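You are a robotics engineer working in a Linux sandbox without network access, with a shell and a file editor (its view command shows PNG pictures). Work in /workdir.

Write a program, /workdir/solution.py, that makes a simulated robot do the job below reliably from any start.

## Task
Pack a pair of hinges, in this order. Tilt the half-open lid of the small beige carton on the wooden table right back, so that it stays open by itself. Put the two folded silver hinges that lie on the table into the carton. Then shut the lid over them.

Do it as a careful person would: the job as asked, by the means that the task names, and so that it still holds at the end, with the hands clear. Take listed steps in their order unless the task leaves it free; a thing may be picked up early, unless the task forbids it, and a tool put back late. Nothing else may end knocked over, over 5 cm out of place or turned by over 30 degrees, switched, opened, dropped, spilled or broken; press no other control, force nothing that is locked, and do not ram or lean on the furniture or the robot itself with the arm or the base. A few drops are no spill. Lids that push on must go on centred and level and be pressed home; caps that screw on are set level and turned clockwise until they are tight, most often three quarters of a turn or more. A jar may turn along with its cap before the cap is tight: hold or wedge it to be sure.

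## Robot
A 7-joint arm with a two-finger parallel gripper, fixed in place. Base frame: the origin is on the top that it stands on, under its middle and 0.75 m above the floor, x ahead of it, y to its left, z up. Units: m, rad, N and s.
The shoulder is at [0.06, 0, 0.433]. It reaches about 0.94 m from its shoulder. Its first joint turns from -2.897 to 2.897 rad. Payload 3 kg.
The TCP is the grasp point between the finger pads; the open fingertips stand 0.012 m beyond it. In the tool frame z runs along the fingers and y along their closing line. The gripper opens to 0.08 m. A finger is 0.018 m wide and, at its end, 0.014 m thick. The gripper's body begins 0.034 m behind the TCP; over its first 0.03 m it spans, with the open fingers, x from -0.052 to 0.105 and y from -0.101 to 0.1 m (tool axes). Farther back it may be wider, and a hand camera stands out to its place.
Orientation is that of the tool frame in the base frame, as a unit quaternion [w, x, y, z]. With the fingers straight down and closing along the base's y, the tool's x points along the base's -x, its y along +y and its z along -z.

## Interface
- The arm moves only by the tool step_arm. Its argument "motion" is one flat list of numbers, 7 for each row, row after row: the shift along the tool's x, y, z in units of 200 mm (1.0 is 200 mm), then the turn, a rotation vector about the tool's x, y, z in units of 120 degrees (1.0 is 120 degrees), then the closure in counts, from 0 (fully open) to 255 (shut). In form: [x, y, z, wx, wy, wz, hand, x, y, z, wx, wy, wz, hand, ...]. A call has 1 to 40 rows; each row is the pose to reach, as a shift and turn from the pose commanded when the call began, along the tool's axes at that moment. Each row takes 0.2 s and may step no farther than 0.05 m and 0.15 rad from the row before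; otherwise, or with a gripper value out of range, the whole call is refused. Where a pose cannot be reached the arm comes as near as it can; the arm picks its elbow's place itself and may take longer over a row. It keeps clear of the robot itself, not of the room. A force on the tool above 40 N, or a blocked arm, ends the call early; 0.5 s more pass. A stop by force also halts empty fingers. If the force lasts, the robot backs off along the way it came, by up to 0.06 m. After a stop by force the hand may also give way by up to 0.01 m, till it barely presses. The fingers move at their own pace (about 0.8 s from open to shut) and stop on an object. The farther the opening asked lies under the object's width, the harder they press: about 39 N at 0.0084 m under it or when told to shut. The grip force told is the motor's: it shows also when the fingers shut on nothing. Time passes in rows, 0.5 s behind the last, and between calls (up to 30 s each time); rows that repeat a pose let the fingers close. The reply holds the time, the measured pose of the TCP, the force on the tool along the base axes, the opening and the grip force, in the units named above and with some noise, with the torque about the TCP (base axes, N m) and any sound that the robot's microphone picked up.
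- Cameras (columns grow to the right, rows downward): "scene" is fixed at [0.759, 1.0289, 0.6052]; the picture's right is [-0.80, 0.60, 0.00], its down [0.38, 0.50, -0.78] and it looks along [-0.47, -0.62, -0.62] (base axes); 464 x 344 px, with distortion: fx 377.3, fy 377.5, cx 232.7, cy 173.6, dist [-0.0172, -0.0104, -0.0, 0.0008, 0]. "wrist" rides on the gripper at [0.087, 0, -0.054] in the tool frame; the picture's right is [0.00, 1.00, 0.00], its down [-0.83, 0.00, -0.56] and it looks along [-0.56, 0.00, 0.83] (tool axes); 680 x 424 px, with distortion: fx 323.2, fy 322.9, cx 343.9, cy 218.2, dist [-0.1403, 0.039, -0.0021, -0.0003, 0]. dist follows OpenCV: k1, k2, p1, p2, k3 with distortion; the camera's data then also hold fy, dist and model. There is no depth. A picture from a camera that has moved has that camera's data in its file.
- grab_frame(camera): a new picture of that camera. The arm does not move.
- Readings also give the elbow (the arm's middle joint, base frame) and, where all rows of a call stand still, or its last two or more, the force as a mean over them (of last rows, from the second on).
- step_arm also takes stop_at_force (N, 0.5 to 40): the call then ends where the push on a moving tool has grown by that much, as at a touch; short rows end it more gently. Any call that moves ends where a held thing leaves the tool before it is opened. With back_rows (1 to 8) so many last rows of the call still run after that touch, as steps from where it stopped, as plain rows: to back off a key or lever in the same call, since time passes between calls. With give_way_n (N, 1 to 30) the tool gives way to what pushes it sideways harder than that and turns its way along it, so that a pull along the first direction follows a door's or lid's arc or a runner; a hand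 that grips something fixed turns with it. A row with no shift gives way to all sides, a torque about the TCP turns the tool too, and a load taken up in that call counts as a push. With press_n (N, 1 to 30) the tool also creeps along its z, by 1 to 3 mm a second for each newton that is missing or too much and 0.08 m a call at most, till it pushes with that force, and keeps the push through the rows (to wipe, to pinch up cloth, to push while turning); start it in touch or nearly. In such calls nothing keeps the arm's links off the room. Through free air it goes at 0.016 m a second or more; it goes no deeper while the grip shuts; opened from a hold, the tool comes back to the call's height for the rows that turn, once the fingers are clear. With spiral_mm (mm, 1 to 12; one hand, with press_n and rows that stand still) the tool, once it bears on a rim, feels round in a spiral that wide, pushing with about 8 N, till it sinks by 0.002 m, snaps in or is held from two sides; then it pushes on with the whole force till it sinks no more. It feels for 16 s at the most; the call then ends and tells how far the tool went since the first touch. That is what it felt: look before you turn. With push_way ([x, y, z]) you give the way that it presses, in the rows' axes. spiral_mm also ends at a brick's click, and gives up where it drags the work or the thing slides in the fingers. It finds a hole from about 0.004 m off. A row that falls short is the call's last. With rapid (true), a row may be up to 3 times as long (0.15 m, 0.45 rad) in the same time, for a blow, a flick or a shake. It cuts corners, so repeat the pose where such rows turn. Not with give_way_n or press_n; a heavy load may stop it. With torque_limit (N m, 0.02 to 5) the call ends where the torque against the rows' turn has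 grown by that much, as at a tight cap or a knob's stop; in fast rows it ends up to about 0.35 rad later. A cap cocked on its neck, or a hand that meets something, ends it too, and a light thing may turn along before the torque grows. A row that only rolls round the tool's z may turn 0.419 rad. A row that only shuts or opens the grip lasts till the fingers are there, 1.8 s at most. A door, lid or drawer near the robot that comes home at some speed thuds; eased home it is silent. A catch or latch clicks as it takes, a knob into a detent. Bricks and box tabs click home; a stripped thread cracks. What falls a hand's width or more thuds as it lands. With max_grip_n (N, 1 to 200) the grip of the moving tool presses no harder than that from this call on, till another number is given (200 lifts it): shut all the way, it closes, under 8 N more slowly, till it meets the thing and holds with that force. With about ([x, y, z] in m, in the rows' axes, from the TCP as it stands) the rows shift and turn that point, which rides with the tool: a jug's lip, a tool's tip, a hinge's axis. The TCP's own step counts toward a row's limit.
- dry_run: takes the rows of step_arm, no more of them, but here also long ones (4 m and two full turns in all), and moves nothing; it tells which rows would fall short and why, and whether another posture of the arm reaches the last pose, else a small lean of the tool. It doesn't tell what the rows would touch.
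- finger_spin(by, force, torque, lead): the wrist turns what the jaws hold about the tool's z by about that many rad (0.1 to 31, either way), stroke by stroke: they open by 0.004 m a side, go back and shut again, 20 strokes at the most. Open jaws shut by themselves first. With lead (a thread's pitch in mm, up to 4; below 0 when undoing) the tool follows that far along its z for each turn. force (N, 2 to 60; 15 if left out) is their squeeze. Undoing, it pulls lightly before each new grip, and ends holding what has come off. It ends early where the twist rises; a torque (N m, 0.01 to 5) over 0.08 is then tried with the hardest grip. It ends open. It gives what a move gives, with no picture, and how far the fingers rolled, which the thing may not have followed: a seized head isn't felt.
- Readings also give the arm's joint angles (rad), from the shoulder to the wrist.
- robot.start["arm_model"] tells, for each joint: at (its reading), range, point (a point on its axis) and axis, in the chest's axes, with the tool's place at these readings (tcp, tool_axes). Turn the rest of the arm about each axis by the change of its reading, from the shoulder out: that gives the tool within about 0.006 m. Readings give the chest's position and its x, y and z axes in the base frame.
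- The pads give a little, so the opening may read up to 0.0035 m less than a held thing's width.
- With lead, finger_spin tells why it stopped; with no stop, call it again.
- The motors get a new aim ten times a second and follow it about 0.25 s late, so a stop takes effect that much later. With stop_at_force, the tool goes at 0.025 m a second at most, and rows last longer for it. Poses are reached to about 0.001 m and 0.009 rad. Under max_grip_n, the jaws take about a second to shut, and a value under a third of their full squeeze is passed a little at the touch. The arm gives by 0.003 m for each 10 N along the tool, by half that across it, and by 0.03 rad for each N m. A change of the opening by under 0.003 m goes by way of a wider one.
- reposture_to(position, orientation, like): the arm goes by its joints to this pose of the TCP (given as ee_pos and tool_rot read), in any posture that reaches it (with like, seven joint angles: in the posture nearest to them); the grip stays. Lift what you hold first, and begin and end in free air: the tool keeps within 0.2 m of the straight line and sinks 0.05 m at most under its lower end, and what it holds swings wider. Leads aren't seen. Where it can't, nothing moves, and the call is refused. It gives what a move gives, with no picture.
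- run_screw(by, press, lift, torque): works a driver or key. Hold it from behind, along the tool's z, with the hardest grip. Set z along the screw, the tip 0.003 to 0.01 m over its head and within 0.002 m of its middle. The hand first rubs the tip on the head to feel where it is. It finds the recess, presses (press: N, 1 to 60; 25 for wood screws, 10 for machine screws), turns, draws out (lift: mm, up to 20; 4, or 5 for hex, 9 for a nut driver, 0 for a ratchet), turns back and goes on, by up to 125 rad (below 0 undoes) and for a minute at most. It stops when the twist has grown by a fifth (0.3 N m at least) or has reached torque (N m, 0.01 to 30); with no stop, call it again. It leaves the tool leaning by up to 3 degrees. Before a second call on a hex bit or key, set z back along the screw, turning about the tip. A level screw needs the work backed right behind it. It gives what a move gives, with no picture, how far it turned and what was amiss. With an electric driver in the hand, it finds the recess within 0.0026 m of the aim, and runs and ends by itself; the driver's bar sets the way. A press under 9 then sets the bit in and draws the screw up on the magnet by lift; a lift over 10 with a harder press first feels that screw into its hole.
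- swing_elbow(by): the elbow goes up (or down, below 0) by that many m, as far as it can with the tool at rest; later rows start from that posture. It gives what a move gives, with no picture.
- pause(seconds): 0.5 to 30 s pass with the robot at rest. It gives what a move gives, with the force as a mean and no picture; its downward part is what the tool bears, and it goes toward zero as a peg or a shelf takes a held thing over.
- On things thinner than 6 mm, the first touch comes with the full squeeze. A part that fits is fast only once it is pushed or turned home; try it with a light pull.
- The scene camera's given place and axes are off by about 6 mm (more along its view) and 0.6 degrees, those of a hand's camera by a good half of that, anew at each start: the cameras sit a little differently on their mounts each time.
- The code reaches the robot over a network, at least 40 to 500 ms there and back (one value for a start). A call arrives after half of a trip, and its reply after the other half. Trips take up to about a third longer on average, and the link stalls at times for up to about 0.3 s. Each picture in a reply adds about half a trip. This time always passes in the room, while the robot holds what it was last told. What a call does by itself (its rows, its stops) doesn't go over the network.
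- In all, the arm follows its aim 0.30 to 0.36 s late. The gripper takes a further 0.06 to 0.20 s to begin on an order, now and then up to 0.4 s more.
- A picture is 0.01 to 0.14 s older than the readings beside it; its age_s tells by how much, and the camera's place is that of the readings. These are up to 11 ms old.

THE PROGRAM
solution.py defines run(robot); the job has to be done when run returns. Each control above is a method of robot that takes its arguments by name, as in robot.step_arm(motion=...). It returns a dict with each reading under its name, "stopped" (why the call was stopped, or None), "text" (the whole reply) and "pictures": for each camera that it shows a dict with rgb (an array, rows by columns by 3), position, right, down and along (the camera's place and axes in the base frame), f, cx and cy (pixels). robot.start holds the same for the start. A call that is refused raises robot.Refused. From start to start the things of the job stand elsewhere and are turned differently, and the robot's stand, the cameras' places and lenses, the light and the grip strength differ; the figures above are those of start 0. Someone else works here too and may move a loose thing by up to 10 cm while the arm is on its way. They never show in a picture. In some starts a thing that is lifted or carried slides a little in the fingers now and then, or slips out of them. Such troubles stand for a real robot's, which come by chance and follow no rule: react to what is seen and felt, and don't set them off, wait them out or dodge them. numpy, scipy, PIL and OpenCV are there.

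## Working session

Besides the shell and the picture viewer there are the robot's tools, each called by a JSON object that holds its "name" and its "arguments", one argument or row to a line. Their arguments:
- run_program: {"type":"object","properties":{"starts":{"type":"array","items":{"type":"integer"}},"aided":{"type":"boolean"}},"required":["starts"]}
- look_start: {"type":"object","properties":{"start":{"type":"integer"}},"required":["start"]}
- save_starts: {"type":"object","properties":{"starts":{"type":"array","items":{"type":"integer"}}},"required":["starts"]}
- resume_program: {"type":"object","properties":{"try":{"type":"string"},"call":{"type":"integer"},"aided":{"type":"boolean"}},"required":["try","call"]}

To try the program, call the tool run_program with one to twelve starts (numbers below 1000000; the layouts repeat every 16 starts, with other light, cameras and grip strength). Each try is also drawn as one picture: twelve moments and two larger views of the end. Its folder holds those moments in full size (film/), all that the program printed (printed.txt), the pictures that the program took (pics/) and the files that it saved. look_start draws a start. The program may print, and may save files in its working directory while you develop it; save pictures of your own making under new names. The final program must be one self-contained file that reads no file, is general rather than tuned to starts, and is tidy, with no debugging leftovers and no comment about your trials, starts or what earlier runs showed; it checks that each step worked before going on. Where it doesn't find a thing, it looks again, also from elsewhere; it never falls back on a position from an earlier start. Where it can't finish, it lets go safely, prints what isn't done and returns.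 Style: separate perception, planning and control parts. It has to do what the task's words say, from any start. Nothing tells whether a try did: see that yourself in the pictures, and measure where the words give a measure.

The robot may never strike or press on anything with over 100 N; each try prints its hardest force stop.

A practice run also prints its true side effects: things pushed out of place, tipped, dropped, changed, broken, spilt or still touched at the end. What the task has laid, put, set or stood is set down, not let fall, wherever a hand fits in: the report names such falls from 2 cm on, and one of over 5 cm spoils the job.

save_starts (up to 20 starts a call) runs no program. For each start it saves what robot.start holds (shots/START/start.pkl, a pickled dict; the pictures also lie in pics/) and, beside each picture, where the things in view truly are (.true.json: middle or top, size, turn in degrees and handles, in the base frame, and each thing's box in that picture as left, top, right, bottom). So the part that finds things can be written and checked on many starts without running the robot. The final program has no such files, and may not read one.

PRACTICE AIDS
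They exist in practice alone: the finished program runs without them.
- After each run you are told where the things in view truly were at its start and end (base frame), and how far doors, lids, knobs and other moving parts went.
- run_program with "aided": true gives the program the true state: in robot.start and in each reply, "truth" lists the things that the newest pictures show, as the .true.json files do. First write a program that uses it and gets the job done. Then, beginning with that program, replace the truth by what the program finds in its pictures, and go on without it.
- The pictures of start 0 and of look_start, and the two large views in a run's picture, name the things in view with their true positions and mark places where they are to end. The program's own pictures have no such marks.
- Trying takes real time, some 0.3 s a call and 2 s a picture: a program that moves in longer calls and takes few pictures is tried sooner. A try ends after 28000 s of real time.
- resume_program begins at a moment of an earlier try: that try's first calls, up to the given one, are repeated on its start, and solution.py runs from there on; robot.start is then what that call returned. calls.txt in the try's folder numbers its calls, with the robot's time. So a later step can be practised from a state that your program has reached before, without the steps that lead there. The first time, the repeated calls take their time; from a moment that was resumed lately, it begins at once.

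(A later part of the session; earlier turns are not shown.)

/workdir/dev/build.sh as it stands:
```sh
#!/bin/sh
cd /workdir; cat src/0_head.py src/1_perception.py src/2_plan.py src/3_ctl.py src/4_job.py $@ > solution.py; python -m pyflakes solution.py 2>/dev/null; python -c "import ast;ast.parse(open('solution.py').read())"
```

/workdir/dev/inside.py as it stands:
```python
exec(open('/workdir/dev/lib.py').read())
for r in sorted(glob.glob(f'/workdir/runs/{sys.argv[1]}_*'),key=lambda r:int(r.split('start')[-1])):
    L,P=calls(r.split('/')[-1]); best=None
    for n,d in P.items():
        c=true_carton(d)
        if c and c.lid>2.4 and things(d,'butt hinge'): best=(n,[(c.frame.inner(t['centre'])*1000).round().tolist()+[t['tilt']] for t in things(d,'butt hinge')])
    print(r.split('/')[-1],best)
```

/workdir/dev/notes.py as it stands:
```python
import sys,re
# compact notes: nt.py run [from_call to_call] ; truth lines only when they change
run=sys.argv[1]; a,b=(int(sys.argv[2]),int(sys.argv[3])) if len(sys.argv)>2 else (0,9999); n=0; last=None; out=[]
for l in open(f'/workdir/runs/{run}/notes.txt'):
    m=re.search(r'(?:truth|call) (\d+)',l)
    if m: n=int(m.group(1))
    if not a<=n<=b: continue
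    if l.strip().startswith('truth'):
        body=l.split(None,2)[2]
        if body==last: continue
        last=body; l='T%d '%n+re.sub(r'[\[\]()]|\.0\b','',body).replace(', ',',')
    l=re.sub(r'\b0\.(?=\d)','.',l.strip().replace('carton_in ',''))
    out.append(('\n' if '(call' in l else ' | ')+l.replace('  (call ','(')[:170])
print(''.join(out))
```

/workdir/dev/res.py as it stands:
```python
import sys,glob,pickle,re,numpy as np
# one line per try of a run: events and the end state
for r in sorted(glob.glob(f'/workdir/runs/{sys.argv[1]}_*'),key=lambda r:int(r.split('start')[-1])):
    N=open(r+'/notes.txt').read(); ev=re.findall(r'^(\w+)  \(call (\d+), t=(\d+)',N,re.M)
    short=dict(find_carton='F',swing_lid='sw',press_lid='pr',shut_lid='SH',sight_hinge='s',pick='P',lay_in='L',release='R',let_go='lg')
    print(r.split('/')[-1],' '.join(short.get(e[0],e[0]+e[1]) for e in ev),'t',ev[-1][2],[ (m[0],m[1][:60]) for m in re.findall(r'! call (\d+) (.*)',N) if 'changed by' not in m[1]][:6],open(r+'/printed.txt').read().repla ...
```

{"name": "run_program", "arguments": {
  "starts": [1,4,8,11,15,10,12],
  "aided": true
}}

```text
start 1: the program ran to its end; ended at 273 s after 107 calls; force stops 0; side effects: none; picture: runs/031_start1/film.png
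truly, at the start (base frame, m): carton lid middle [0.395, 0.312, 0.045], turned to 65.0 degrees (shut 0.0, open 150.0); butt hinge middle [0.561, 0.489, 0.003], turned 66.0 degrees; hinge carton top [0.389, 0.318, 0.001], turned -135.0 degrees; butt hinge middle [0.27, 0.301, 0.003], turned 125.0 degrees; hinge carton middle [0.389, 0.318, 0.014], turned -135.0 degrees; twin electrodes middle [0.525, -0.03, 0.135], slid to -0.0 (shut 0.0, open 0.031); hinge leaf middle [0.271, 0.299, 0.005], turned to 180.0 degrees (shut 180.0, open 0.0); hinge leaf middle [0.56, 0.487, 0.005], turned to 180.0 degrees (shut 180.0, open 0.0); welding shuttle middle [0.472, -0.033, 0.028], slid to 0.0 (shut 0.0, open 0.105)
truly, at the end (base frame, m): carton lid middle [0.384, 0.324, 0.027], turned to -0.0 degrees (shut 0.0, open 150.0); hinge carton top [0.385, 0.322, 0.001], turned -135.0 degrees; hinge carton middle [0.385, 0.322, 0.014], turned -135.0 degrees; twin electrodes middle [0.525, -0.03, 0.135], slid to -0.0 (shut 0.0, open 0.031); welding shuttle middle [0.472, -0.033, 0.028], slid to 0.0 (shut 0.0, open 0.105)
truly, parts that move: carton lid turns from 0 (shut) to 150 (open) degrees: 65 at the start, -0 to 150 on the way, -0 at the end; twin electrodes slides from 0 (shut) to 31 (open) mm: -0 at the start, -0 to -0 on the way, -0 at the end; hinge leaf turns from 180 (shut) to 0 (open) degrees: 180 at the start, 180 to 180 on the way, 180 at the end; hinge leaf turns from 180 (shut) to 0 (open) degrees: 180 at the start, 180 to 180 on the way, 180 at the end; welding shuttle slides from 0 (shut) to 105 (open) mm: 0 at the start, 0 to 0 on the way, 0 at the end; hinge leaf turns from 180 (shut) to 0 (open) degrees: 180 at the start, 180 to 180 on the way, 180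 at the end; hinge leaf turns from 180 (shut) to 0 (open) degrees: 176.3 at the start, 176.3 to 176.3 on the way, 176.3 at the end; hinge leaf turns from 180 (shut) to 0 (open) degrees: 176.3 at the start, 176.3 to 176.3 on the way, 176.3 at the end
Trying again: stopped in row 4: the held thing left the tool; the commanded pose is now the measured one
Both hinges are in the carton and its lid is shut.

start 4: the program ran to its end; ended at 291 s after 120 calls; force stops 0; side effects: none; picture: runs/031_start4/film.png
truly, at the start (base frame, m): carton lid middle [0.431, 0.347, 0.045], turned to 65.0 degrees (shut 0.0, open 150.0); butt hinge middle [0.506, 0.396, 0.003], turned -115.0 degrees; hinge carton top [0.424, 0.354, 0.001], turned -135.0 degrees; butt hinge middle [0.28, 0.111, 0.003], turned 45.0 degrees; twin electrodes middle [0.561, 0.005, 0.135], slid to -0.0 (shut 0.0, open 0.031); welding shuttle middle [0.507, 0.002, 0.028], slid to 0.0 (shut 0.0, open 0.105); bench welder main switch middle [0.479, -0.149, 0.106], turned to 0.0 degrees (shut 0.0, open 90.0); bench welder heat dial middle [0.43, -0.197, 0.106], turned to 0.0 degrees (shut -50.0, open 50.0); bench welder weld button middle [0.474, -0.247, 0.211], slid to -0.0 (shut 0.0, open 0.005); hinge leaf middle [0.279, 0.11, 0.005], turned to 180.0 degrees (shut 180.0, open 0.0); steel flap blank middle [0.318, -0.141, 0.001], turned -114.0 degrees; hinge carton middle [0.424, 0.354, 0.014], turned -135.0 degrees; hinge leaf middle [0.507, 0.397, 0.005], turned to 180.0 degrees (shut 180.0, open 0.0)
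truly, at the end (base frame, m): carton lid middle [0.414, 0.361, 0.027], turned to -0.0 degrees (shut 0.0, open 150.0); hinge carton top [0.416, 0.36, 0.001], turned -135.0 degrees; hinge carton middle [0.416, 0.36, 0.014], turned -135.0 degrees; twin electrodes middle [0.561, 0.005, 0.135], slid to -0.0 (shut 0.0, open 0.031); welding shuttle middle [0.507, 0.002, 0.028], slid to 0.0 (shut 0.0, open 0.105)
truly, parts that move: carton lid turns from 0 (shut) to 150 (open) degrees: 65 at the start, -0 to 150 on the way, -0 at the end; twin electrodes slides from 0 (shut) to 31 (open) mm: -0 at the start, -0 to -0 on the way, -0 at the end; welding shuttle slides from 0 (shut) to 105 (open) mm: 0 at the start, 0 to 0 on the way, 0 at the end; bench welder main switch turns from 0 (shut) to 90 (open) degrees: 0 at the start, 0 to 0 on the way, 0 at the end; bench welder heat dial turns from -50 (shut) to 50 (open) degrees: 0 at the start, 0 to 0 on the way, 0 at the end; bench welder weld button slides from 0 (shut) to 5 (open) mm: -0 at the start, -0 to -0 on the way, -0 at the end; hinge leaf turns from 180 (shut) to 0 (open) degrees: 180 at the start, 180 to 180 on the way, 180 at the end; hinge leaf turns from 180 (shut) to 0 (open) degrees: 180 at the start, 180 to 180 on the way, 180 at the end
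Both hinges are in the carton and its lid is shut.

start 8: the program ran to its end; ended at 286 s after 118 calls; force stops 0; side effects: none; picture: runs/031_start8/film.png
truly, at the start (base frame, m): carton lid middle [0.466, 0.383, 0.045], turned to 65.0 degrees (shut 0.0, open 150.0); butt hinge middle [0.588, 0.647, 0.003], turned 132.0 degrees; hinge carton top [0.46, 0.389, 0.001], turned -135.0 degrees; butt hinge middle [0.293, 0.221, 0.003], turned 99.0 degrees; hinge leaf middle [0.293, 0.219, 0.005], turned to 180.0 degrees (shut 180.0, open 0.0); hinge carton middle [0.46, 0.389, 0.014], turned -135.0 degrees
truly, at the end (base frame, m): carton lid middle [0.451, 0.391, 0.027], turned to -0.0 degrees (shut 0.0, open 150.0); hinge carton top [0.453, 0.389, 0.001], turned -135.0 degrees; hinge carton middle [0.453, 0.389, 0.014], turned -135.0 degrees; welding shuttle middle [0.543, 0.037, 0.028], slid to 0.0 (shut 0.0, open 0.105)
truly, parts that move: carton lid turns from 0 (shut) to 150 (open) degrees: 65 at the start, -0 to 150 on the way, -0 at the end; hinge leaf turns from 180 (shut) to 0 (open) degrees: 180 at the start, 180 to 180 on the way, 180 at the end; hinge leaf turns from 180 (shut) to 0 (open) degrees: 180 at the start, 180 to 180 on the way, 180 at the end; hinge leaf turns from 180 (shut) to 0 (open) degrees: 180 at the start, 180 to 180 on the way, 180 at the end; twin electrodes slides from 0 (shut) to 31 (open) mm: -0 at the start, -0 to -0 on the way, -0 at the end; welding shuttle slides from 0 (shut) to 105 (open) mm: 0 at the start, 0 to 0 on the way, 0 at the end; hinge leaf turns from 180 (shut) to 0 (open) degrees: 179.7 at the start, 179.7 to 179.7 on the way, 179.7 at the end; hinge leaf turns from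 180 (shut) to 0 (open) degrees: 179.7 at the start, 179.7 to 179.7 on the way, 179.7 at the end
Both hinges are in the carton and its lid is shut.

start 11: the program ran to its end; ended at 272 s after 128 calls; force stops 0; side effects: none; picture: runs/031_start11/film.png
truly, at the start (base frame, m): carton lid middle [0.431, 0.347, 0.045], turned to 65.0 degrees (shut 0.0, open 150.0); butt hinge middle [0.657, 0.472, 0.003], turned -47.0 degrees; hinge carton top [0.424, 0.354, 0.001], turned -135.0 degrees; butt hinge middle [0.371, 0.418, 0.003], turned 177.0 degrees; hinge carton middle [0.424, 0.354, 0.014], turned -135.0 degrees; hinge leaf middle [0.373, 0.417, 0.005], turned to 180.0 degrees (shut 180.0, open 0.0); twin electrodes middle [0.561, 0.005, 0.135], slid to -0.0 (shut 0.0, open 0.031); hinge leaf middle [0.656, 0.473, 0.005], turned to 180.0 degrees (shut 180.0, open 0.0); welding shuttle middle [0.507, 0.002, 0.028], slid to 0.0 (shut 0.0, open 0.105)
truly, at the end (base frame, m): carton lid middle [0.416, 0.362, 0.027], turned to -0.0 degrees (shut 0.0, open 150.0); hinge carton top [0.418, 0.36, 0.001], turned -135.0 degrees; hinge carton middle [0.418, 0.36, 0.014], turned -135.0 degrees; twin electrodes middle [0.561, 0.005, 0.135], slid to -0.0 (shut 0.0, open 0.031); welding shuttle middle [0.507, 0.002, 0.028], slid to 0.0 (shut 0.0, open 0.105)
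truly, parts that move: carton lid turns from 0 (shut) to 150 (open) degrees: 65 at the start, -0 to 150 on the way, -0 at the end; hinge leaf turns from 180 (shut) to 0 (open) degrees: 180 at the start, 180 to 180 on the way, 180 at the end; twin electrodes slides from 0 (shut) to 31 (open) mm: -0 at the start, -0 to -0 on the way, -0 at the end; hinge leaf turns from 180 (shut) to 0 (open) degrees: 180 at the start, 180 to 180 on the way, 180 at the end; welding shuttle slides from 0 (shut) to 105 (open) mm: 0 at the start, 0 to 0 on the way, 0 at the end; hinge leaf turns from 180 (shut) to 0 (open) degrees: 179.9 at the start, 179.9 to 179.9 on the way, 179.9 at the end; hinge leaf turns from 180 (shut) to 0 (open) degrees: 180 at the start, 180 to 180 on the way, 180 at the end; hinge leaf turns from 180 (shut) to 0 (open) degrees: 179.9 at the start, 179.9 to 179.9 on the way, 179.9 at the end
Both hinges are in the carton and its lid is shut.

start 15: the program ran to its end; ended at 294 s after 125 calls; force stops 0; side effects: none; picture: runs/031_start15/film.png
truly, at the start (base frame, m): carton lid middle [0.55, -0.059, 0.045], turned to 65.0 degrees (shut 0.0, open 150.0); butt hinge middle [0.809, 0.026, 0.003], turned 161.0 degrees; hinge carton top [0.55, -0.05, 0.001], turned 180.0 degrees; butt hinge middle [0.272, -0.017, 0.003], turned 76.0 degrees; hinge carton middle [0.55, -0.05, 0.014], turned 180.0 degrees; hinge leaf middle [0.272, -0.019, 0.005], turned to 180.0 degrees (shut 180.0, open 0.0); hinge leaf middle [0.81, 0.025, 0.005], turned to 180.0 degrees (shut 180.0, open 0.0)
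truly, at the end (base frame, m): carton lid middle [0.551, -0.032, 0.027], turned to -0.0 degrees (shut 0.0, open 150.0); hinge carton top [0.551, -0.034, 0.001], turned 179.0 degrees; hinge carton middle [0.551, -0.034, 0.014], turned 179.0 degrees; twin electrodes middle [0.4, -0.393, 0.135], slid to -0.0 (shut 0.0, open 0.031); welding shuttle middle [0.36, -0.357, 0.028], slid to 0.0 (shut 0.0, open 0.105)
truly, parts that move: carton lid turns from 0 (shut) to 150 (open) degrees: 65 at the start, -0 to 150 on the way, -0 at the end; hinge leaf turns from 180 (shut) to 0 (open) degrees: 180 at the start, 180 to 180 on the way, 180 at the end; hinge leaf turns from 180 (shut) to 0 (open) degrees: 180 at the start, 180 to 180 on the way, 180 at the end; twin electrodes slides from 0 (shut) to 31 (open) mm: -0 at the start, -0 to -0 on the way, -0 at the end; welding shuttle slides from 0 (shut) to 105 (open) mm: 0 at the start, 0 to 0 on the way, 0 at the end; hinge leaf turns from 180 (shut) to 0 (open) degrees: 180 at the start, 179.9 to 180 on the way, 179.9 at the end; hinge leaf turns from 180 (shut) to 0 (open) degrees: 180 at the start, 180 to 180 on the way, 180 at the end; hinge leaf turns from 180 (shut) to 0 (open) degrees: 180 at the start, 180 to 180 on the way, 180 at the end
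Both hinges are in the carton and its lid is shut.

start 10: the program ran to its end; ended at 304 s after 128 calls; force stops 0; side effects: none; picture: runs/031_start10/film.png
truly, at the start (base frame, m): carton lid middle [0.395, 0.312, 0.045], turned to 65.0 degrees (shut 0.0, open 150.0); butt hinge middle [0.3, 0.428, 0.003], turned -57.0 degrees; hinge carton top [0.389, 0.318, 0.001], turned -135.0 degrees; butt hinge middle [0.28, 0.264, 0.003], turned 37.0 degrees; hinge leaf middle [0.299, 0.43, 0.005], turned to 180.0 degrees (shut 180.0, open 0.0); hinge leaf middle [0.278, 0.263, 0.005], turned to 180.0 degrees (shut 180.0, open 0.0); hinge carton middle [0.389, 0.318, 0.014], turned -135.0 degrees
truly, at the end (base frame, m): carton lid middle [0.383, 0.325, 0.027], turned to -0.0 degrees (shut 0.0, open 150.0); hinge carton top [0.385, 0.323, 0.001], turned -135.0 degrees; hinge carton middle [0.385, 0.323, 0.014], turned -135.0 degrees; twin electrodes middle [0.525, -0.03, 0.135], slid to -0.0 (shut 0.0, open 0.031); welding shuttle middle [0.472, -0.033, 0.028], slid to 0.0 (shut 0.0, open 0.105)
truly, parts that move: carton lid turns from 0 (shut) to 150 (open) degrees: 65 at the start, -0 to 150 on the way, -0 at the end; hinge leaf turns from 180 (shut) to 0 (open) degrees: 180 at the start, 180 to 180 on the way, 180 at the end; hinge leaf turns from 180 (shut) to 0 (open) degrees: 180 at the start, 180 to 180 on the way, 180 at the end; twin electrodes slides from 0 (shut) to 31 (open) mm: -0 at the start, -0 to -0 on the way, -0 at the end; welding shuttle slides from 0 (shut) to 105 (open) mm: 0 at the start, 0 to 0 on the way, 0 at the end; hinge leaf turns from 180 (shut) to 0 (open) degrees: 180 at the start, 180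 to 180 on the way, 180 at the end; hinge leaf turns from 180 (shut) to 0 (open) degrees: 180 at the start, 180 to 180 on the way, 180 at the end; hinge leaf turns from 180 (shut) to 0 (open) degrees: 179.9 at the start, 179.9 to 179.9 on the way, 179.9 at the end
Both hinges are in the carton and its lid is shut.

start 12: the program ran to its end; ended at 299 s after 116 calls; force stops 0; side effects: none; picture: runs/031_start12/film.png
truly, at the start (base frame, m): carton lid middle [0.55, -0.059, 0.045], turned to 65.0 degrees (shut 0.0, open 150.0); butt hinge middle [0.742, -0.14, 0.003], turned 163.0 degrees; hinge carton top [0.55, -0.05, 0.001], turned 180.0 degrees; butt hinge middle [0.3, 0.01, 0.003], turned 134.0 degrees; twin electrodes middle [0.4, -0.393, 0.135], slid to -0.0 (shut 0.0, open 0.031); bench welder main switch middle [0.233, -0.444, 0.106], turned to 0.0 degrees (shut 0.0, open 90.0); bench welder heat dial middle [0.165, -0.444, 0.106], turned to 0.0 degrees (shut -50.0, open 50.0); welding shuttle middle [0.36, -0.357, 0.028], slid to 0.0 (shut 0.0, open 0.105); bench welder counter reset button middle [0.097, -0.446, 0.107], slid to -0.0 (shut 0.0, open 0.003); steel flap blank middle [0.125, -0.325, 0.001], turned -159.0 degrees; steel flap blank middle [0.026, -0.292, 0.001], turned 167.0 degrees; hinge leaf middle [0.301, 0.009, 0.005], turned to 180.0 degrees (shut 180.0, open 0.0); hinge carton middle [0.55, -0.05, 0.014], turned 180.0 degrees; steel flap blank middle [-0.08, -0.312, 0.001], turned -142.0 degrees
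truly, at the end (base frame, m): carton lid middle [0.551, -0.044, 0.027], turned to -0.0 degrees (shut 0.0, open 150.0); hinge carton top [0.551, -0.047, 0.001], turned 180.0 degrees; hinge carton middle [0.551, -0.047, 0.014], turned 180.0 degrees; welding shuttle middle [0.36, -0.357, 0.028], slid to 0.0 (shut 0.0, open 0.105)
truly, parts that move: carton lid turns from 0 (shut) to 150 (open) degrees: 65 at the start, -0 to 150 on the way, -0 at the end; twin electrodes slides from 0 (shut) to 31 (open) mm: -0 at the start, -0 to -0 on the way, -0 at the end; bench welder main switch turns from 0 (shut) to 90 (open) degrees: 0 at the start, 0 to 0 on the way, 0 at the end; bench welder heat dial turns from -50 (shut) to 50 (open) degrees: 0 at the start, 0 to 0 on the way, 0 at the end; welding shuttle slides from 0 (shut) to 105 (open) mm: 0 at the start, 0 to 0 on the way, 0 at the end; bench welder counter reset button slides from 0 (shut) to 3 (open) mm: -0 at the start, -0 to -0 on the way, -0 at the end; hinge leaf turns from 180 (shut) to 0 (open) degrees: 180 at the start, 180 to 180 on the way, 180 at the end; hinge leaf turns from 180 (shut) to 0 (open) degrees: 180 at the start, 180 to 180 on the way, 180 at the end
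Both hinges are in the carton and its lid is shut.
```

```bash
cd /workdir && python dev/res.py 031 | cut -c1-200; python dev/inside.py 031 | cut -c1-200; grep -h "fill_height\|PROP" runs/031_*/notes.txt | tr -s ' \n' ' '; echo; python dev/notes.py 031_start1 | sed -n '/lay_in/,$p' | cut -c1-500 | head -12; dev/build.sh dev/spy.py
```

```text
031_start1 F sw pr s P L lg s feel_in_carton56 s P L R SH SH lg t 268 [('52', 'stopped in row 4: the held thing left the tool; the commande')] Trying again: stopped in row 4: the held thing left the t
031_start4 F sw pr s P L R s feel_in_carton60 s P L R SH SH lg t 281 [('107', 'reposture_to [0.567, 0.323, 0.148, 2.412, -0.106, 0.414, -0.')] OK 
031_start8 F sw pr s P L R s feel_in_carton58 s P L R SH SH lg t 278 [] OK 
031_start10 F sw pr s P L R s feel_in_carton64 s P L R SH SH lg t 299 [] OK 
031_start11 F sw pr s P s P L R s feel_in_carton70 s P L R SH SH lg t 265 [] OK 
031_start12 F sw pr s P L R s feel_in_carton61 s P L R SH SH lg t 292 [] OK 
031_start15 F sw pr s P L R s feel_in_carton67 s P L R SH SH lg t 289 [] OK 
031_start1 (97, [[-3.0, 4.0, 4.0, 0], [-1.0, -3.0, 9.0, 0]])
031_start4 (111, [[-6.0, -1.0, 4.0, 0], [-1.0, 5.0, 9.0, 0]])
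031_start8 (107, [[-8.0, 4.0, 4.0, 0], [4.0, -4.0, 9.0, 0]])
031_start10 (118, [[8.0, 0.0, 4.0, 0], [-2.0, -2.0, 9.0, 0]])
031_start11 (117, [[1.0, 2.0, 9.0, 0], [8.0, 1.0, 4.0, 0]])
031_start12 (107, [[-7.0, -0.0, 4.0, 0], [-2.0, 2.0, 9.0, 0]])
031_start15 (114, [[9.0, 1.0, 4.0, 0], [-4.0, -0.0, 9.0, 0]])
 PROP heel fill_height 0.00642 PROP toe fill_height 0.0156 fill_height 0.00602 PROP heel fill_height 0.0177 fill_height 0.00642 PROP toe fill_height 0.017 fill_height 0.00622 PROP heel fill_height 0.0171 fill_height 0.00602 PROP toe fill_height 0.0159 fill_height 0.00622 PROP heel fill_height 0.0176 fill_height 0.00662 
lay_in(46, t=121) | T48 .387,.321,45 150 .347,.361,.013,45,10,.27,.301,.003,35,0 176.3 | follow [P(.0285,-.0008,.0162 p10) .868] | C(.3862,.3198,43.9,lid 150.0) | touch_down -.000949 | T51 .387,.321,45 150 .381,.317,.023,43,31,.27,.301,.003,35,0 172.8 | follow [P(.0290,-.0003,.0160 p9) .557] | C(.3865,.3194,44.2,lid 150.0) | PROP heel | ! call 52 stopped in row 4: the held thing left the tool; the commanded pose is  [.8, .3, 1.3]
let_go(52, t=139)
sight_hinge(54, t=143) | T56 .387,.321,44 150 .381,.321,.004,43,0,.27,.301,.003,35,0 152.3 | C(.3867,.3189,44.6,lid 150.0)
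feel_in_carton(56, t=146) | C(.3865,.3193,44.4,lid 150.0) | steel_on [.00136 0] | ! call 62 stopped in row 15: the force on the tool changed by as much as was ask [-.7, .3, 2.3] | touch_down .00392 | fill_height .00642
sight_hinge(63, t=164) | T65 .386,.321,44 150 .381,.322,.004,43,0,.27,.301,.003,35,0 | None | inspect H(.2703,.2996,35.3)
pick(71, t=183) | touch_down .000161 | skim_table True | T81 .386,.321,44 150 .381,.322,.004,43,0,.271,.3,.003,35,0
lay_in(81, t=205) | T84 .386,.321,44 150 .381,.322,.004,43,0,.347,.359,.016,45,7 | follow [P(.0296,.0001,.0152 p8) .836] | C(.3859,.3200,43.7,lid 150.0) | touch_down .00062 | T87 .386,.321,44 150 .381,.322,.004,43,0,.384,.318,.028,44,25 | follow [P(.0297,-.0001,.0151 p7) .797] | C(.3860,.3196,44.1,lid 150.0)
release(87, t=221) | T91 .386,.321,44 150 .381,.322,.004,43,0,.387,.318,.009,44,0 | C(.3862,.3194,44.5,lid 150.0) | steel_on [.00184 0]
shut_lid(91, t=230) | C(.3863,.3193,44.6,lid 150.9) | C(.3864,.3191,44.6,lid 150.0) | ! call 101 stopped in row 3: the force on the tool changed by as much as was aske [-.4, -.1, 1.1] | touch_down .00255
shut_lid(101, t=260) | T103 .385,.322,45 -0 .38,.323,.004,43,0,.386,.319,.009,44,0 | C(.3857,.3208,44.7,lid 1.0)
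let_go(105, t=268)
```

{"name": "run_program", "arguments": {
  "starts": [112,113,114,115,116,117,118,119,120,121,122,123]
}}

```text
start 112: the program ran to its end; ended at 206 s after 96 calls; force stops 0; side effects: none; picture: runs/032_start112/film.png
truly, at the start (base frame, m): carton lid middle [0.431, 0.347, 0.045], turned to 65.0 degrees (shut 0.0, open 150.0); butt hinge middle [0.605, 0.628, 0.003], turned -41.0 degrees; hinge carton top [0.424, 0.354, 0.001], turned -135.0 degrees; butt hinge middle [0.376, 0.435, 0.003], turned -101.0 degrees; hinge carton middle [0.424, 0.354, 0.014], turned -135.0 degrees; hinge leaf middle [0.377, 0.437, 0.005], turned to 180.0 degrees (shut 180.0, open 0.0); twin electrodes middle [0.561, 0.005, 0.135], slid to -0.0 (shut 0.0, open 0.031); welding shuttle middle [0.507, 0.002, 0.028], slid to 0.0 (shut 0.0, open 0.105)
truly, at the end (base frame, m): carton lid middle [0.418, 0.36, 0.027], turned to -0.0 degrees (shut 0.0, open 150.0); hinge carton top [0.42, 0.358, 0.001], turned -134.0 degrees; hinge carton middle [0.42, 0.358, 0.014], turned -134.0 degrees; twin electrodes middle [0.561, 0.005, 0.135], slid to -0.0 (shut 0.0, open 0.031); welding shuttle middle [0.507, 0.002, 0.028], slid to 0.0 (shut 0.0, open 0.105)
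truly, parts that move: carton lid turns from 0 (shut) to 150 (open) degrees: 65 at the start, -0 to 150 on the way, -0 at the end; hinge leaf turns from 180 (shut) to 0 (open) degrees: 180 at the start, 180 to 180 on the way, 180 at the end; twin electrodes slides from 0 (shut) to 31 (open) mm: -0 at the start, -0 to -0 on the way, -0 at the end; welding shuttle slides from 0 (shut) to 105 (open) mm: 0 at the start, 0 to 0 on the way, 0 at the end; hinge leaf turns from 180 (shut) to 0 (open) degrees: 180 at the start, 180 to 180 on the way, 180 at the end; hinge leaf turns from 180 (shut) to 0 (open) degrees: 180 at the start, 180 to 180 on the way, 180 at the end; hinge leaf turns from 180 (shut) to 0 (open) degrees: 179.8 at the start, 179.8 to 179.8 on the way, 179.8 at the end; hinge leaf turns from 180 (shut) to 0 (open) degrees: 179.8 at the start, 179.8 to 179.8 on the way, 179.8 at the end
Both hinges are in the carton and its lid is shut.

start 113: the program ran to its end; ended at 216 s after 94 calls; force stops 0; side effects: none; picture: runs/032_start113/film.png
truly, at the start (base frame, m): carton lid middle [0.395, 0.312, 0.045], turned to 65.0 degrees (shut 0.0, open 150.0); butt hinge middle [0.561, 0.489, 0.003], turned 66.0 degrees; hinge carton top [0.389, 0.318, 0.001], turned -135.0 degrees; butt hinge middle [0.27, 0.301, 0.003], turned 125.0 degrees; twin electrodes middle [0.525, -0.03, 0.135], slid to -0.0 (shut 0.0, open 0.031); hinge carton middle [0.389, 0.318, 0.014], turned -135.0 degrees; hinge leaf middle [0.271, 0.299, 0.005], turned to 180.0 degrees (shut 180.0, open 0.0); welding shuttle middle [0.472, -0.033, 0.028], slid to 0.0 (shut 0.0, open 0.105); hinge leaf middle [0.56, 0.487, 0.005], turned to 180.0 degrees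 (shut 180.0, open 0.0)
truly, at the end (base frame, m): carton lid middle [0.383, 0.324, 0.027], turned to -0.0 degrees (shut 0.0, open 150.0); hinge carton top [0.384, 0.322, 0.001], turned -135.0 degrees; hinge carton middle [0.384, 0.322, 0.014], turned -135.0 degrees; twin electrodes middle [0.525, -0.03, 0.135], slid to -0.0 (shut 0.0, open 0.031); welding shuttle middle [0.472, -0.033, 0.028], slid to 0.0 (shut 0.0, open 0.105)
truly, parts that move: carton lid turns from 0 (shut) to 150 (open) degrees: 65 at the start, -0 to 150 on the way, -0 at the end; twin electrodes slides from 0 (shut) to 31 (open) mm: -0 at the start, -0 to -0 on the way, -0 at the end; hinge leaf turns from 180 (shut) to 0 (open) degrees: 180 at the start, 179.9 to 180 on the way, 179.9 at the end; welding shuttle slides from 0 (shut) to 105 (open) mm: 0 at the start, 0 to 0 on the way, 0 at the end; hinge leaf turns from 180 (shut) to 0 (open) degrees: 180 at the start, 180 to 180 on the way, 180 at the end; hinge leaf turns from 180 (shut) to 0 (open) degrees: 180 at the start, 179.9 to 180 on the way, 179.9 at the end; hinge leaf turns from 180 (shut) to 0 (open) degrees: 179.9 at the start, 179.9 to 179.9 on the way, 179.9 at the end; hinge leaf turns from 180 (shut) to 0 (open) degrees: 179.9 at the start, 179.9 to 179.9 on the way, 179.9 at the end
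Both hinges are in the carton and its lid is shut.

start 114: the program ran to its end; ended at 199 s after 92 calls; force stops 0; side effects: none; picture: runs/032_start114/film.png
truly, at the start (base frame, m): carton lid middle [0.501, 0.418, 0.045], turned to 65.0 degrees (shut 0.0, open 150.0); butt hinge middle [0.545, 0.572, 0.003], turned 128.0 degrees; hinge carton top [0.495, 0.424, 0.001], turned -135.0 degrees; butt hinge middle [0.262, 0.278, 0.003], turned 22.0 degrees; hinge carton middle [0.495, 0.424, 0.014], turned -135.0 degrees; hinge leaf middle [0.26, 0.277, 0.005], turned to 180.0 degrees (shut 180.0, open 0.0); hinge leaf middle [0.546, 0.57, 0.005], turned to 180.0 degrees (shut 180.0, open 0.0); twin electrodes middle [0.631, 0.076, 0.135], slid to -0.0 (shut 0.0, open 0.031)
truly, at the end (base frame, m): carton lid middle [0.496, 0.428, 0.027], turned to -0.0 degrees (shut 0.0, open 150.0); hinge carton top [0.497, 0.426, 0.001], turned -137.0 degrees; hinge carton middle [0.497, 0.426, 0.014], turned -137.0 degrees; welding shuttle middle [0.578, 0.073, 0.028], slid to 0.0 (shut 0.0, open 0.105)
truly, parts that move: carton lid turns from 0 (shut) to 150 (open) degrees: 65 at the start, -0 to 150 on the way, -0 at the end; hinge leaf turns from 180 (shut) to 0 (open) degrees: 180 at the start, 180 to 180 on the way, 180 at the end; hinge leaf turns from 180 (shut) to 0 (open) degrees: 180 at the start, 180 to 180 on the way, 180 at the end; twin electrodes slides from 0 (shut) to 31 (open) mm: -0 at the start, -0 to -0 on the way, -0 at the end; welding shuttle slides from 0 (shut) to 105 (open) mm: 0 at the start, 0 to 0 on the way, 0 at the end; hinge leaf turns from 180 (shut) to 0 (open) degrees: 179.9 at the start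, 179.9 to 179.9 on the way, 179.9 at the end; hinge leaf turns from 180 (shut) to 0 (open) degrees: 179.9 at the start, 179.9 to 179.9 on the way, 179.9 at the end; hinge leaf turns from 180 (shut) to 0 (open) degrees: 179.9 at the start, 179.9 to 179.9 on the way, 179.9 at the end
Both hinges are in the carton and its lid is shut.

start 115: the program ran to its end; ended at 220 s after 95 calls; force stops 0; side effects: none; picture: runs/032_start115/film.png
truly, at the start (base frame, m): carton lid middle [0.431, 0.347, 0.045], turned to 65.0 degrees (shut 0.0, open 150.0); butt hinge middle [0.609, 0.51, 0.003], turned -57.0 degrees; hinge carton top [0.424, 0.354, 0.001], turned -135.0 degrees; butt hinge middle [0.353, 0.452, 0.003], turned 149.0 degrees; hinge leaf middle [0.354, 0.451, 0.005], turned to 180.0 degrees (shut 180.0, open 0.0)
truly, at the end (base frame, m): carton lid middle [0.419, 0.359, 0.027], turned to -0.0 degrees (shut 0.0, open 150.0); hinge carton top [0.421, 0.358, 0.001], turned -136.0 degrees; hinge carton middle [0.421, 0.358, 0.014], turned -136.0 degrees; twin electrodes middle [0.561, 0.005, 0.135], slid to -0.0 (shut 0.0, open 0.031); welding shuttle middle [0.507, 0.002, 0.028], slid to 0.0 (shut 0.0, open 0.105)
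truly, parts that move: carton lid turns from 0 (shut) to 150 (open) degrees: 65 at the start, -0 to 150 on the way, -0 at the end; hinge leaf turns from 180 (shut) to 0 (open) degrees: 180 at the start, 180 to 180 on the way, 180 at the end; hinge leaf turns from 180 (shut) to 0 (open) degrees: 180 at the start, 180 to 180 on the way, 180 at the end; hinge leaf turns from 180 (shut) to 0 (open) degrees: 180 at the start, 180 to 180 on the way, 180 at the end; twin electrodes slides from 0 (shut) to 31 (open) mm: -0 at the start, -0 to -0 on the way, -0 at the end; welding shuttle slides from 0 (shut) to 105 (open) mm: 0 at the start, 0 to 0 on the way, 0 at the end; hinge leaf turns from 180 (shut) to 0 (open) degrees: 179.8 at the start, 179.8 to 179.8 on the way, 179.8 at the end; hinge leaf turns from 180 (shut) to 0 (open) degrees: 179.8 at the start, 179.8 to 179.8 on the way, 179.8 at the end
Both hinges are in the carton and its lid is shut.

start 116: the program ran to its end; ended at 215 s after 92 calls; force stops 0; side effects: none; picture: runs/032_start116/film.png
truly, at the start (base frame, m): carton lid middle [0.431, 0.347, 0.045], turned to 65.0 degrees (shut 0.0, open 150.0); butt hinge middle [0.506, 0.396, 0.003], turned -115.0 degrees; hinge carton top [0.424, 0.354, 0.001], turned -135.0 degrees; butt hinge middle [0.281, 0.111, 0.003], turned 45.0 degrees; hinge carton middle [0.424, 0.354, 0.014], turned -135.0 degrees; hinge leaf middle [0.507, 0.397, 0.005], turned to 180.0 degrees (shut 180.0, open 0.0); hinge leaf middle [0.279, 0.11, 0.005], turned to 180.0 degrees (shut 180.0, open 0.0); twin electrodes middle [0.561, 0.005, 0.135], slid to -0.0 (shut 0.0, open 0.031); welding shuttle middle [0.507, 0.002, 0.028], slid to 0.0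 (shut 0.0, open 0.105)
truly, at the end (base frame, m): carton lid middle [0.42, 0.358, 0.027], turned to -0.0 degrees (shut 0.0, open 150.0); hinge carton top [0.422, 0.356, 0.001], turned -134.0 degrees; hinge carton middle [0.422, 0.356, 0.014], turned -134.0 degrees; welding shuttle middle [0.507, 0.002, 0.028], slid to 0.0 (shut 0.0, open 0.105)
truly, parts that move: carton lid turns from 0 (shut) to 150 (open) degrees: 65 at the start, -0 to 150 on the way, -0 at the end; hinge leaf turns from 180 (shut) to 0 (open) degrees: 180 at the start, 180 to 180 on the way, 180 at the end; hinge leaf turns from 180 (shut) to 0 (open) degrees: 180 at the start, 180 to 180 on the way, 180 at the end; twin electrodes slides from 0 (shut) to 31 (open) mm: -0 at the start, -0 to -0 on the way, -0 at the end; welding shuttle slides from 0 (shut) to 105 (open) mm: 0 at the start, 0 to 0 on the way, 0 at the end; hinge leaf turns from 180 (shut) to 0 (open) degrees: 179.9 at the start, 179.9 to 179.9 on the way, 179.9 at the end; hinge leaf turns from 180 (shut) to 0 (open) degrees: 179.9 at the start, 179.9 to 179.9 on the way, 179.9 at the end; hinge leaf turns from 180 (shut) to 0 (open) degrees: 179.9 at the start, 179.9 to 179.9 on the way, 179.9 at the end
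Both hinges are in the carton and its lid is shut.

start 117: the program ran to its end; ended at 256 s after 110 calls; force stops 0; side effects: none; picture: runs/032_start117/film.png
truly, at the start (base frame, m): carton lid middle [0.431, 0.347, 0.045], turned to 65.0 degrees (shut 0.0, open 150.0); butt hinge middle [0.476, 0.49, 0.003], turned -125.0 degrees; hinge carton top [0.424, 0.354, 0.001], turned -135.0 degrees; butt hinge middle [0.488, 0.308, 0.003], turned -37.0 degrees; hinge carton middle [0.424, 0.354, 0.014], turned -135.0 degrees; hinge leaf middle [0.486, 0.309, 0.005], turned to 180.0 degrees (shut 180.0, open 0.0); hinge leaf middle [0.477, 0.492, 0.005], turned to 180.0 degrees (shut 180.0, open 0.0); twin electrodes middle [0.561, 0.005, 0.135], slid to -0.0 (shut 0.0, open 0.031); welding shuttle middle [0.507, 0.002, 0.028], slid to 0.0 (shut 0.0, open 0.105)
truly, at the end (base frame, m): carton lid middle [0.422, 0.358, 0.027], turned to -0.0 degrees (shut 0.0, open 150.0); hinge carton top [0.423, 0.357, 0.001], turned -134.0 degrees; hinge carton middle [0.423, 0.357, 0.014], turned -134.0 degrees; twin electrodes middle [0.561, 0.005, 0.135], slid to -0.0 (shut 0.0, open 0.031); welding shuttle middle [0.507, 0.002, 0.028], slid to 0.0 (shut 0.0, open 0.105)
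truly, parts that move: carton lid turns from 0 (shut) to 150 (open) degrees: 65 at the start, -0 to 150 on the way, -0 at the end; hinge leaf turns from 180 (shut) to 0 (open) degrees: 180 at the start, 180 to 180 on the way, 180 at the end; hinge leaf turns from 180 (shut) to 0 (open) degrees: 180 at the start, 180 to 180 on the way, 180 at the end; twin electrodes slides from 0 (shut) to 31 (open) mm: -0 at the start, -0 to -0 on the way, -0 at the end; welding shuttle slides from 0 (shut) to 105 (open) mm: 0 at the start, 0 to 0 on the way, 0 at the end; hinge leaf turns from 180 (shut) to 0 (open) degrees: 180 at the start, 180 to 180 on the way, 180 at the end; hinge leaf turns from 180 (shut) to 0 (open) degrees: 180 at the start, 180 to 180 on the way, 180 at the end; hinge leaf turns from 180 (shut) to 0 (open) degrees: 180 at the start, 180 to 180 on the way, 180 at the end
Both hinges are in the carton and its lid is shut.

start 118: the program ran to its end; ended at 199 s after 87 calls; force stops 0; side effects: none; picture: runs/032_start118/film.png
truly, at the start (base frame, m): carton lid middle [0.395, 0.312, 0.045], turned to 65.0 degrees (shut 0.0, open 150.0); butt hinge middle [0.542, 0.662, 0.003], turned 131.0 degrees; hinge carton top [0.389, 0.318, 0.001], turned -135.0 degrees; butt hinge middle [0.336, 0.259, 0.003], turned 52.0 degrees; twin electrodes middle [0.525, -0.03, 0.135], slid to -0.0 (shut 0.0, open 0.031); welding shuttle middle [0.472, -0.033, 0.028], slid to 0.0 (shut 0.0, open 0.105); hinge leaf middle [0.335, 0.258, 0.005], turned to 180.0 degrees (shut 180.0, open 0.0); hinge carton middle [0.389, 0.318, 0.014], turned -135.0 degrees; bench welder main switch middle [0.443, -0.184, 0.106], turned to 0.0 degrees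 (shut 0.0, open 90.0); bench welder heat dial middle [0.395, -0.232, 0.106], turned to 0.0 degrees (shut -50.0, open 50.0); bench welder weld button middle [0.438, -0.283, 0.211], slid to -0.0 (shut 0.0, open 0.005)
truly, at the end (base frame, m): carton lid middle [0.383, 0.326, 0.027], turned to -0.0 degrees (shut 0.0, open 150.0); hinge carton top [0.385, 0.324, 0.001], turned -135.0 degrees; hinge carton middle [0.385, 0.324, 0.014], turned -135.0 degrees; welding shuttle middle [0.472, -0.033, 0.028], slid to 0.0 (shut 0.0, open 0.105)
truly, parts that move: carton lid turns from 0 (shut) to 150 (open) degrees: 65 at the start, -0 to 150 on the way, -0 at the end; twin electrodes slides from 0 (shut) to 31 (open) mm: -0 at the start, -0 to -0 on the way, -0 at the end; welding shuttle slides from 0 (shut) to 105 (open) mm: 0 at the start, 0 to 0 on the way, 0 at the end; hinge leaf turns from 180 (shut) to 0 (open) degrees: 180 at the start, 180 to 180 on the way, 180 at the end; bench welder main switch turns from 0 (shut) to 90 (open) degrees: 0 at the start, 0 to 0 on the way, 0 at the end; bench welder heat dial turns from -50 (shut) to 50 (open) degrees: 0 at the start, 0 to 0 on the way, 0 at the end; bench welder weld button slides from 0 (shut) to 5 (open) mm: -0 at the start, -0 to -0 on the way, -0 at the end; hinge leaf turns from 180 (shut) to 0 (open) degrees: 180 at the start, 180 to 180 on the way, 180 at the end
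Both hinges are in the carton and its lid is shut.

start 119: the program ran to its end; ended at 249 s after 102 calls; force stops 0; side effects: none; picture: runs/032_start119/film.png
truly, at the start (base frame, m): carton lid middle [0.431, 0.347, 0.045], turned to 65.0 degrees (shut 0.0, open 150.0); butt hinge middle [0.364, 0.392, 0.003], turned 32.0 degrees; hinge carton top [0.424, 0.354, 0.001], turned -135.0 degrees; butt hinge middle [0.191, 0.277, 0.003], turned 35.0 degrees; hinge carton middle [0.424, 0.354, 0.014], turned -135.0 degrees; hinge leaf middle [0.363, 0.392, 0.005], turned to 180.0 degrees (shut 180.0, open 0.0); hinge leaf middle [0.19, 0.276, 0.005], turned to 180.0 degrees (shut 180.0, open 0.0); twin electrodes middle [0.561, 0.005, 0.135], slid to -0.0 (shut 0.0, open 0.031); welding shuttle middle [0.507, 0.002, 0.028], slid to 0.0 (shut 0.0, open 0.105)
truly, at the end (base frame, m): carton lid middle [0.421, 0.358, 0.027], turned to -0.0 degrees (shut 0.0, open 150.0); hinge carton top [0.423, 0.356, 0.001], turned -135.0 degrees; hinge carton middle [0.423, 0.356, 0.014], turned -135.0 degrees; twin electrodes middle [0.561, 0.005, 0.135], slid to -0.0 (shut 0.0, open 0.031); welding shuttle middle [0.507, 0.002, 0.028], slid to 0.0 (shut 0.0, open 0.105)
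truly, parts that move: carton lid turns from 0 (shut) to 150 (open) degrees: 65 at the start, -0 to 150 on the way, -0 at the end; hinge leaf turns from 180 (shut) to 0 (open) degrees: 180 at the start, 180 to 180 on the way, 180 at the end; hinge leaf turns from 180 (shut) to 0 (open) degrees: 180 at the start, 180 to 180 on the way, 180 at the end; twin electrodes slides from 0 (shut) to 31 (open) mm: -0 at the start, -0 to -0 on the way, -0 at the end; welding shuttle slides from 0 (shut) to 105 (open) mm: 0 at the start, 0 to 0 on the way, 0 at the end; hinge leaf turns from 180 (shut) to 0 (open) degrees: 179.9 at the start, 179.9 to 179.9 on the way, 179.9 at the end; hinge leaf turns from 180 (shut) to 0 (open) degrees: 172.8 at the start, 172.8 to 172.8 on the way, 172.8 at the end; hinge leaf turns from 180 (shut) to 0 (open) degrees: 172.8 at the start, 172.8 to 172.8 on the way, 172.8 at the end
Trying again: the hinge left the fingers
Both hinges are in the carton and its lid is shut.

start 120: the program ran to its end; ended at 253 s after 95 calls; force stops 0; side effects: none; picture: runs/032_start120/film.png
truly, at the start (base frame, m): carton lid middle [0.466, 0.383, 0.045], turned to 65.0 degrees (shut 0.0, open 150.0); butt hinge middle [0.588, 0.647, 0.003], turned 132.0 degrees; hinge carton top [0.46, 0.389, 0.001], turned -135.0 degrees; butt hinge middle [0.293, 0.221, 0.003], turned 99.0 degrees; bench welder main switch middle [0.514, -0.114, 0.106], turned to 0.0 degrees (shut 0.0, open 90.0); twin electrodes middle [0.596, 0.04, 0.135], slid to -0.0 (shut 0.0, open 0.031); bench welder weld button middle [0.509, -0.212, 0.211], slid to -0.0 (shut 0.0, open 0.005); bench welder heat dial middle [0.466, -0.162, 0.106], turned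 to 0.0 degrees (shut -50.0, open 50.0); bench welder counter reset button middle [0.419, -0.211, 0.107], slid to -0.0 (shut 0.0, open 0.003); welding shuttle middle [0.543, 0.037, 0.028], slid to 0.0 (shut 0.0, open 0.105); steel flap blank middle [0.354, -0.106, 0.001], turned -114.0 degrees; steel flap blank middle [0.26, -0.153, 0.001], turned -148.0 degrees; hinge leaf middle [0.293, 0.219, 0.005], turned to 180.0 degrees (shut 180.0, open 0.0); steel flap blank middle [0.199, -0.242, 0.001], turned -97.0 degrees
truly, at the end (base frame, m): carton lid middle [0.455, 0.395, 0.027], turned to -0.0 degrees (shut 0.0, open 150.0); hinge carton top [0.456, 0.393, 0.001], turned -135.0 degrees; hinge carton middle [0.456, 0.393, 0.014], turned -135.0 degrees; welding shuttle middle [0.543, 0.037, 0.028], slid to 0.0 (shut 0.0, open 0.105)
truly, parts that move: carton lid turns from 0 (shut) to 150 (open) degrees: 65 at the start, -0 to 150 on the way, -0 at the end; bench welder main switch turns from 0 (shut) to 90 (open) degrees: 0 at the start, 0 to 0 on the way, 0 at the end; twin electrodes slides from 0 (shut) to 31 (open) mm: -0 at the start, -0 to -0 on the way, -0 at the end; bench welder weld button slides from 0 (shut) to 5 (open) mm: -0 at the start, -0 to -0 on the way, -0 at the end; bench welder heat dial turns from -50 (shut) to 50 (open) degrees: 0 at the start, 0 to 0 on the way, 0 at the end; bench welder counter reset button slides from 0 (shut) to 3 (open) mm: -0 at the start, -0 to -0 on the way, -0 at the end; welding shuttle slides from 0 (shut) to 105 (open) mm: 0 at the start, 0 to 0 on the way, 0 at the end; hinge leaf turns from 180 (shut) to 0 (open) degrees: 180 at the start, 180 to 180 on the way, 180 at the end
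Both hinges are in the carton and its lid is shut.

start 121: the program ran to its end; ended at 276 s after 105 calls; force stops 0; side effects: none; picture: runs/032_start121/film.png
truly, at the start (base frame, m): carton lid middle [0.572, 0.489, 0.045], turned to 65.0 degrees (shut 0.0, open 150.0); butt hinge middle [0.65, 0.57, 0.003], turned 72.0 degrees; hinge carton top [0.566, 0.495, 0.001], turned -135.0 degrees; butt hinge middle [0.224, 0.311, 0.003], turned 56.0 degrees; hinge leaf middle [0.223, 0.309, 0.005], turned to 180.0 degrees (shut 180.0, open 0.0); hinge carton middle [0.566, 0.495, 0.014], turned -135.0 degrees
truly, at the end (base frame, m): carton lid middle [0.558, 0.502, 0.027], turned to -0.0 degrees (shut 0.0, open 150.0); hinge carton top [0.56, 0.5, 0.001], turned -133.0 degrees; hinge carton middle [0.56, 0.5, 0.014], turned -133.0 degrees; welding shuttle middle [0.649, 0.143, 0.028], slid to 0.0 (shut 0.0, open 0.105)
truly, parts that move: carton lid turns from 0 (shut) to 150 (open) degrees: 65 at the start, -0 to 150 on the way, -0 at the end; hinge leaf turns from 180 (shut) to 0 (open) degrees: 180 at the start, 180 to 180 on the way, 180 at the end; hinge leaf turns from 180 (shut) to 0 (open) degrees: 180 at the start, 180 to 180 on the way, 180 at the end; hinge leaf turns from 180 (shut) to 0 (open) degrees: 180 at the start, 180 to 180 on the way, 180 at the end; twin electrodes slides from 0 (shut) to 31 (open) mm: -0 at the start, -0 to -0 on the way, -0 at the end; welding shuttle slides from 0 (shut) to 105 (open) mm: 0 at the start, 0 to 0 on the way, 0 at the end; hinge leaf turns from 180 (shut) to 0 (open) degrees: 180 at the start, 180 to 180 on the way, 180 at the end; hinge leaf turns from 180 (shut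) to 0 (open) degrees: 179.9 at the start, 179.9 to 179.9 on the way, 179.9 at the end
Both hinges are in the carton and its lid is shut.

start 122: the program ran to its end; ended at 205 s after 96 calls; force stops 0; side effects: none; picture: runs/032_start122/film.png
truly, at the start (base frame, m): carton lid middle [0.395, 0.312, 0.045], turned to 65.0 degrees (shut 0.0, open 150.0); butt hinge middle [0.3, 0.428, 0.003], turned -57.0 degrees; hinge carton top [0.389, 0.318, 0.001], turned -135.0 degrees; butt hinge middle [0.28, 0.264, 0.003], turned 37.0 degrees; hinge carton middle [0.389, 0.318, 0.014], turned -135.0 degrees; hinge leaf middle [0.278, 0.263, 0.005], turned to 180.0 degrees (shut 180.0, open 0.0); hinge leaf middle [0.299, 0.43, 0.005], turned to 180.0 degrees (shut 180.0, open 0.0); twin electrodes middle [0.525, -0.03, 0.135], slid to -0.0 (shut 0.0, open 0.031); welding shuttle middle [0.472, -0.033, 0.028], slid to 0.0 (shut 0.0, open 0.105)
truly, at the end (base frame, m): carton lid middle [0.383, 0.324, 0.027], turned to -0.0 degrees (shut 0.0, open 150.0); hinge carton top [0.385, 0.322, 0.001], turned -135.0 degrees; hinge carton middle [0.385, 0.322, 0.014], turned -135.0 degrees; twin electrodes middle [0.525, -0.03, 0.135], slid to -0.0 (shut 0.0, open 0.031); welding shuttle middle [0.472, -0.033, 0.028], slid to 0.0 (shut 0.0, open 0.105)
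truly, parts that move: carton lid turns from 0 (shut) to 150 (open) degrees: 65 at the start, -0 to 150 on the way, -0 at the end; hinge leaf turns from 180 (shut) to 0 (open) degrees: 180 at the start, 180 to 180 on the way, 180 at the end; hinge leaf turns from 180 (shut) to 0 (open) degrees: 180 at the start, 180 to 180 on the way, 180 at the end; twin electrodes slides from 0 (shut) to 31 (open) mm: -0 at the start, -0 to -0 on the way, -0 at the end; welding shuttle slides from 0 (shut) to 105 (open) mm: 0 at the start, 0 to 0 on the way, 0 at the end; hinge leaf turns from 180 (shut) to 0 (open) degrees: 180 at the start, 180 to 180 on the way, 180 at the end; hinge leaf turns from 180 (shut) to 0 (open) degrees: 176.5 at the start, 176.5 to 176.5 on the way, 176.5 at the end; hinge leaf turns from 180 (shut) to 0 (open) degrees: 176.5 at the start, 176.5 to 176.5 on the way, 176.5 at the end
Both hinges are in the carton and its lid is shut.

start 123: the program ran to its end; ended at 191 s after 95 calls; force stops 0; side effects: none; picture: runs/032_start123/film.png
truly, at the start (base frame, m): carton lid middle [0.431, 0.347, 0.045], turned to 65.0 degrees (shut 0.0, open 150.0); butt hinge middle [0.657, 0.472, 0.003], turned -47.0 degrees; hinge carton top [0.424, 0.354, 0.001], turned -135.0 degrees; butt hinge middle [0.371, 0.417, 0.003], turned 177.0 degrees; twin electrodes middle [0.561, 0.005, 0.135], slid to -0.0 (shut 0.0, open 0.031); welding shuttle middle [0.507, 0.002, 0.028], slid to 0.0 (shut 0.0, open 0.105); hinge carton middle [0.424, 0.354, 0.014], turned -135.0 degrees; bench welder main switch middle [0.479, -0.149, 0.106], turned to 0.0 degrees (shut 0.0, open 90.0); hinge leaf middle [0.373, 0.417, 0.005], turned to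 180.0 degrees (shut 180.0, open 0.0); bench welder heat dial middle [0.43, -0.197, 0.106], turned to 0.0 degrees (shut -50.0, open 50.0); bench welder weld button middle [0.474, -0.247, 0.211], slid to -0.0 (shut 0.0, open 0.005); steel flap blank middle [0.318, -0.141, 0.001], turned -114.0 degrees; bench welder counter reset button middle [0.384, -0.247, 0.107], slid to -0.0 (shut 0.0, open 0.003)
truly, at the end (base frame, m): carton lid middle [0.417, 0.359, 0.027], turned to -0.0 degrees (shut 0.0, open 150.0); hinge carton top [0.419, 0.357, 0.001], turned -135.0 degrees; hinge carton middle [0.419, 0.357, 0.014], turned -135.0 degrees; welding shuttle middle [0.507, 0.002, 0.028], slid to 0.0 (shut 0.0, open 0.105)
truly, parts that move: carton lid turns from 0 (shut) to 150 (open) degrees: 65 at the start, -0 to 150 on the way, -0 at the end; twin electrodes slides from 0 (shut) to 31 (open) mm: -0 at the start, -0 to -0 on the way, -0 at the end; welding shuttle slides from 0 (shut) to 105 (open) mm: 0 at the start, 0 to 0 on the way, 0 at the end; bench welder main switch turns from 0 (shut) to 90 (open) degrees: 0 at the start, 0 to 0 on the way, 0 at the end; hinge leaf turns from 180 (shut) to 0 (open) degrees: 180 at the start, 180 to 180 on the way, 180 at the end; bench welder heat dial turns from -50 (shut) to 50 (open) degrees: 0 at the start, 0 to 0 on the way, 0 at the end; bench welder weld button slides from 0 (shut) to 5 (open) mm: -0 at the start, -0 to -0 on the way, -0 at the end; bench welder counter reset button slides from 0 (shut) to 3 (open) mm: -0 at the start, -0 to -0 on the way, -0 at the end
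Both hinges are in the carton and its lid is shut.
```

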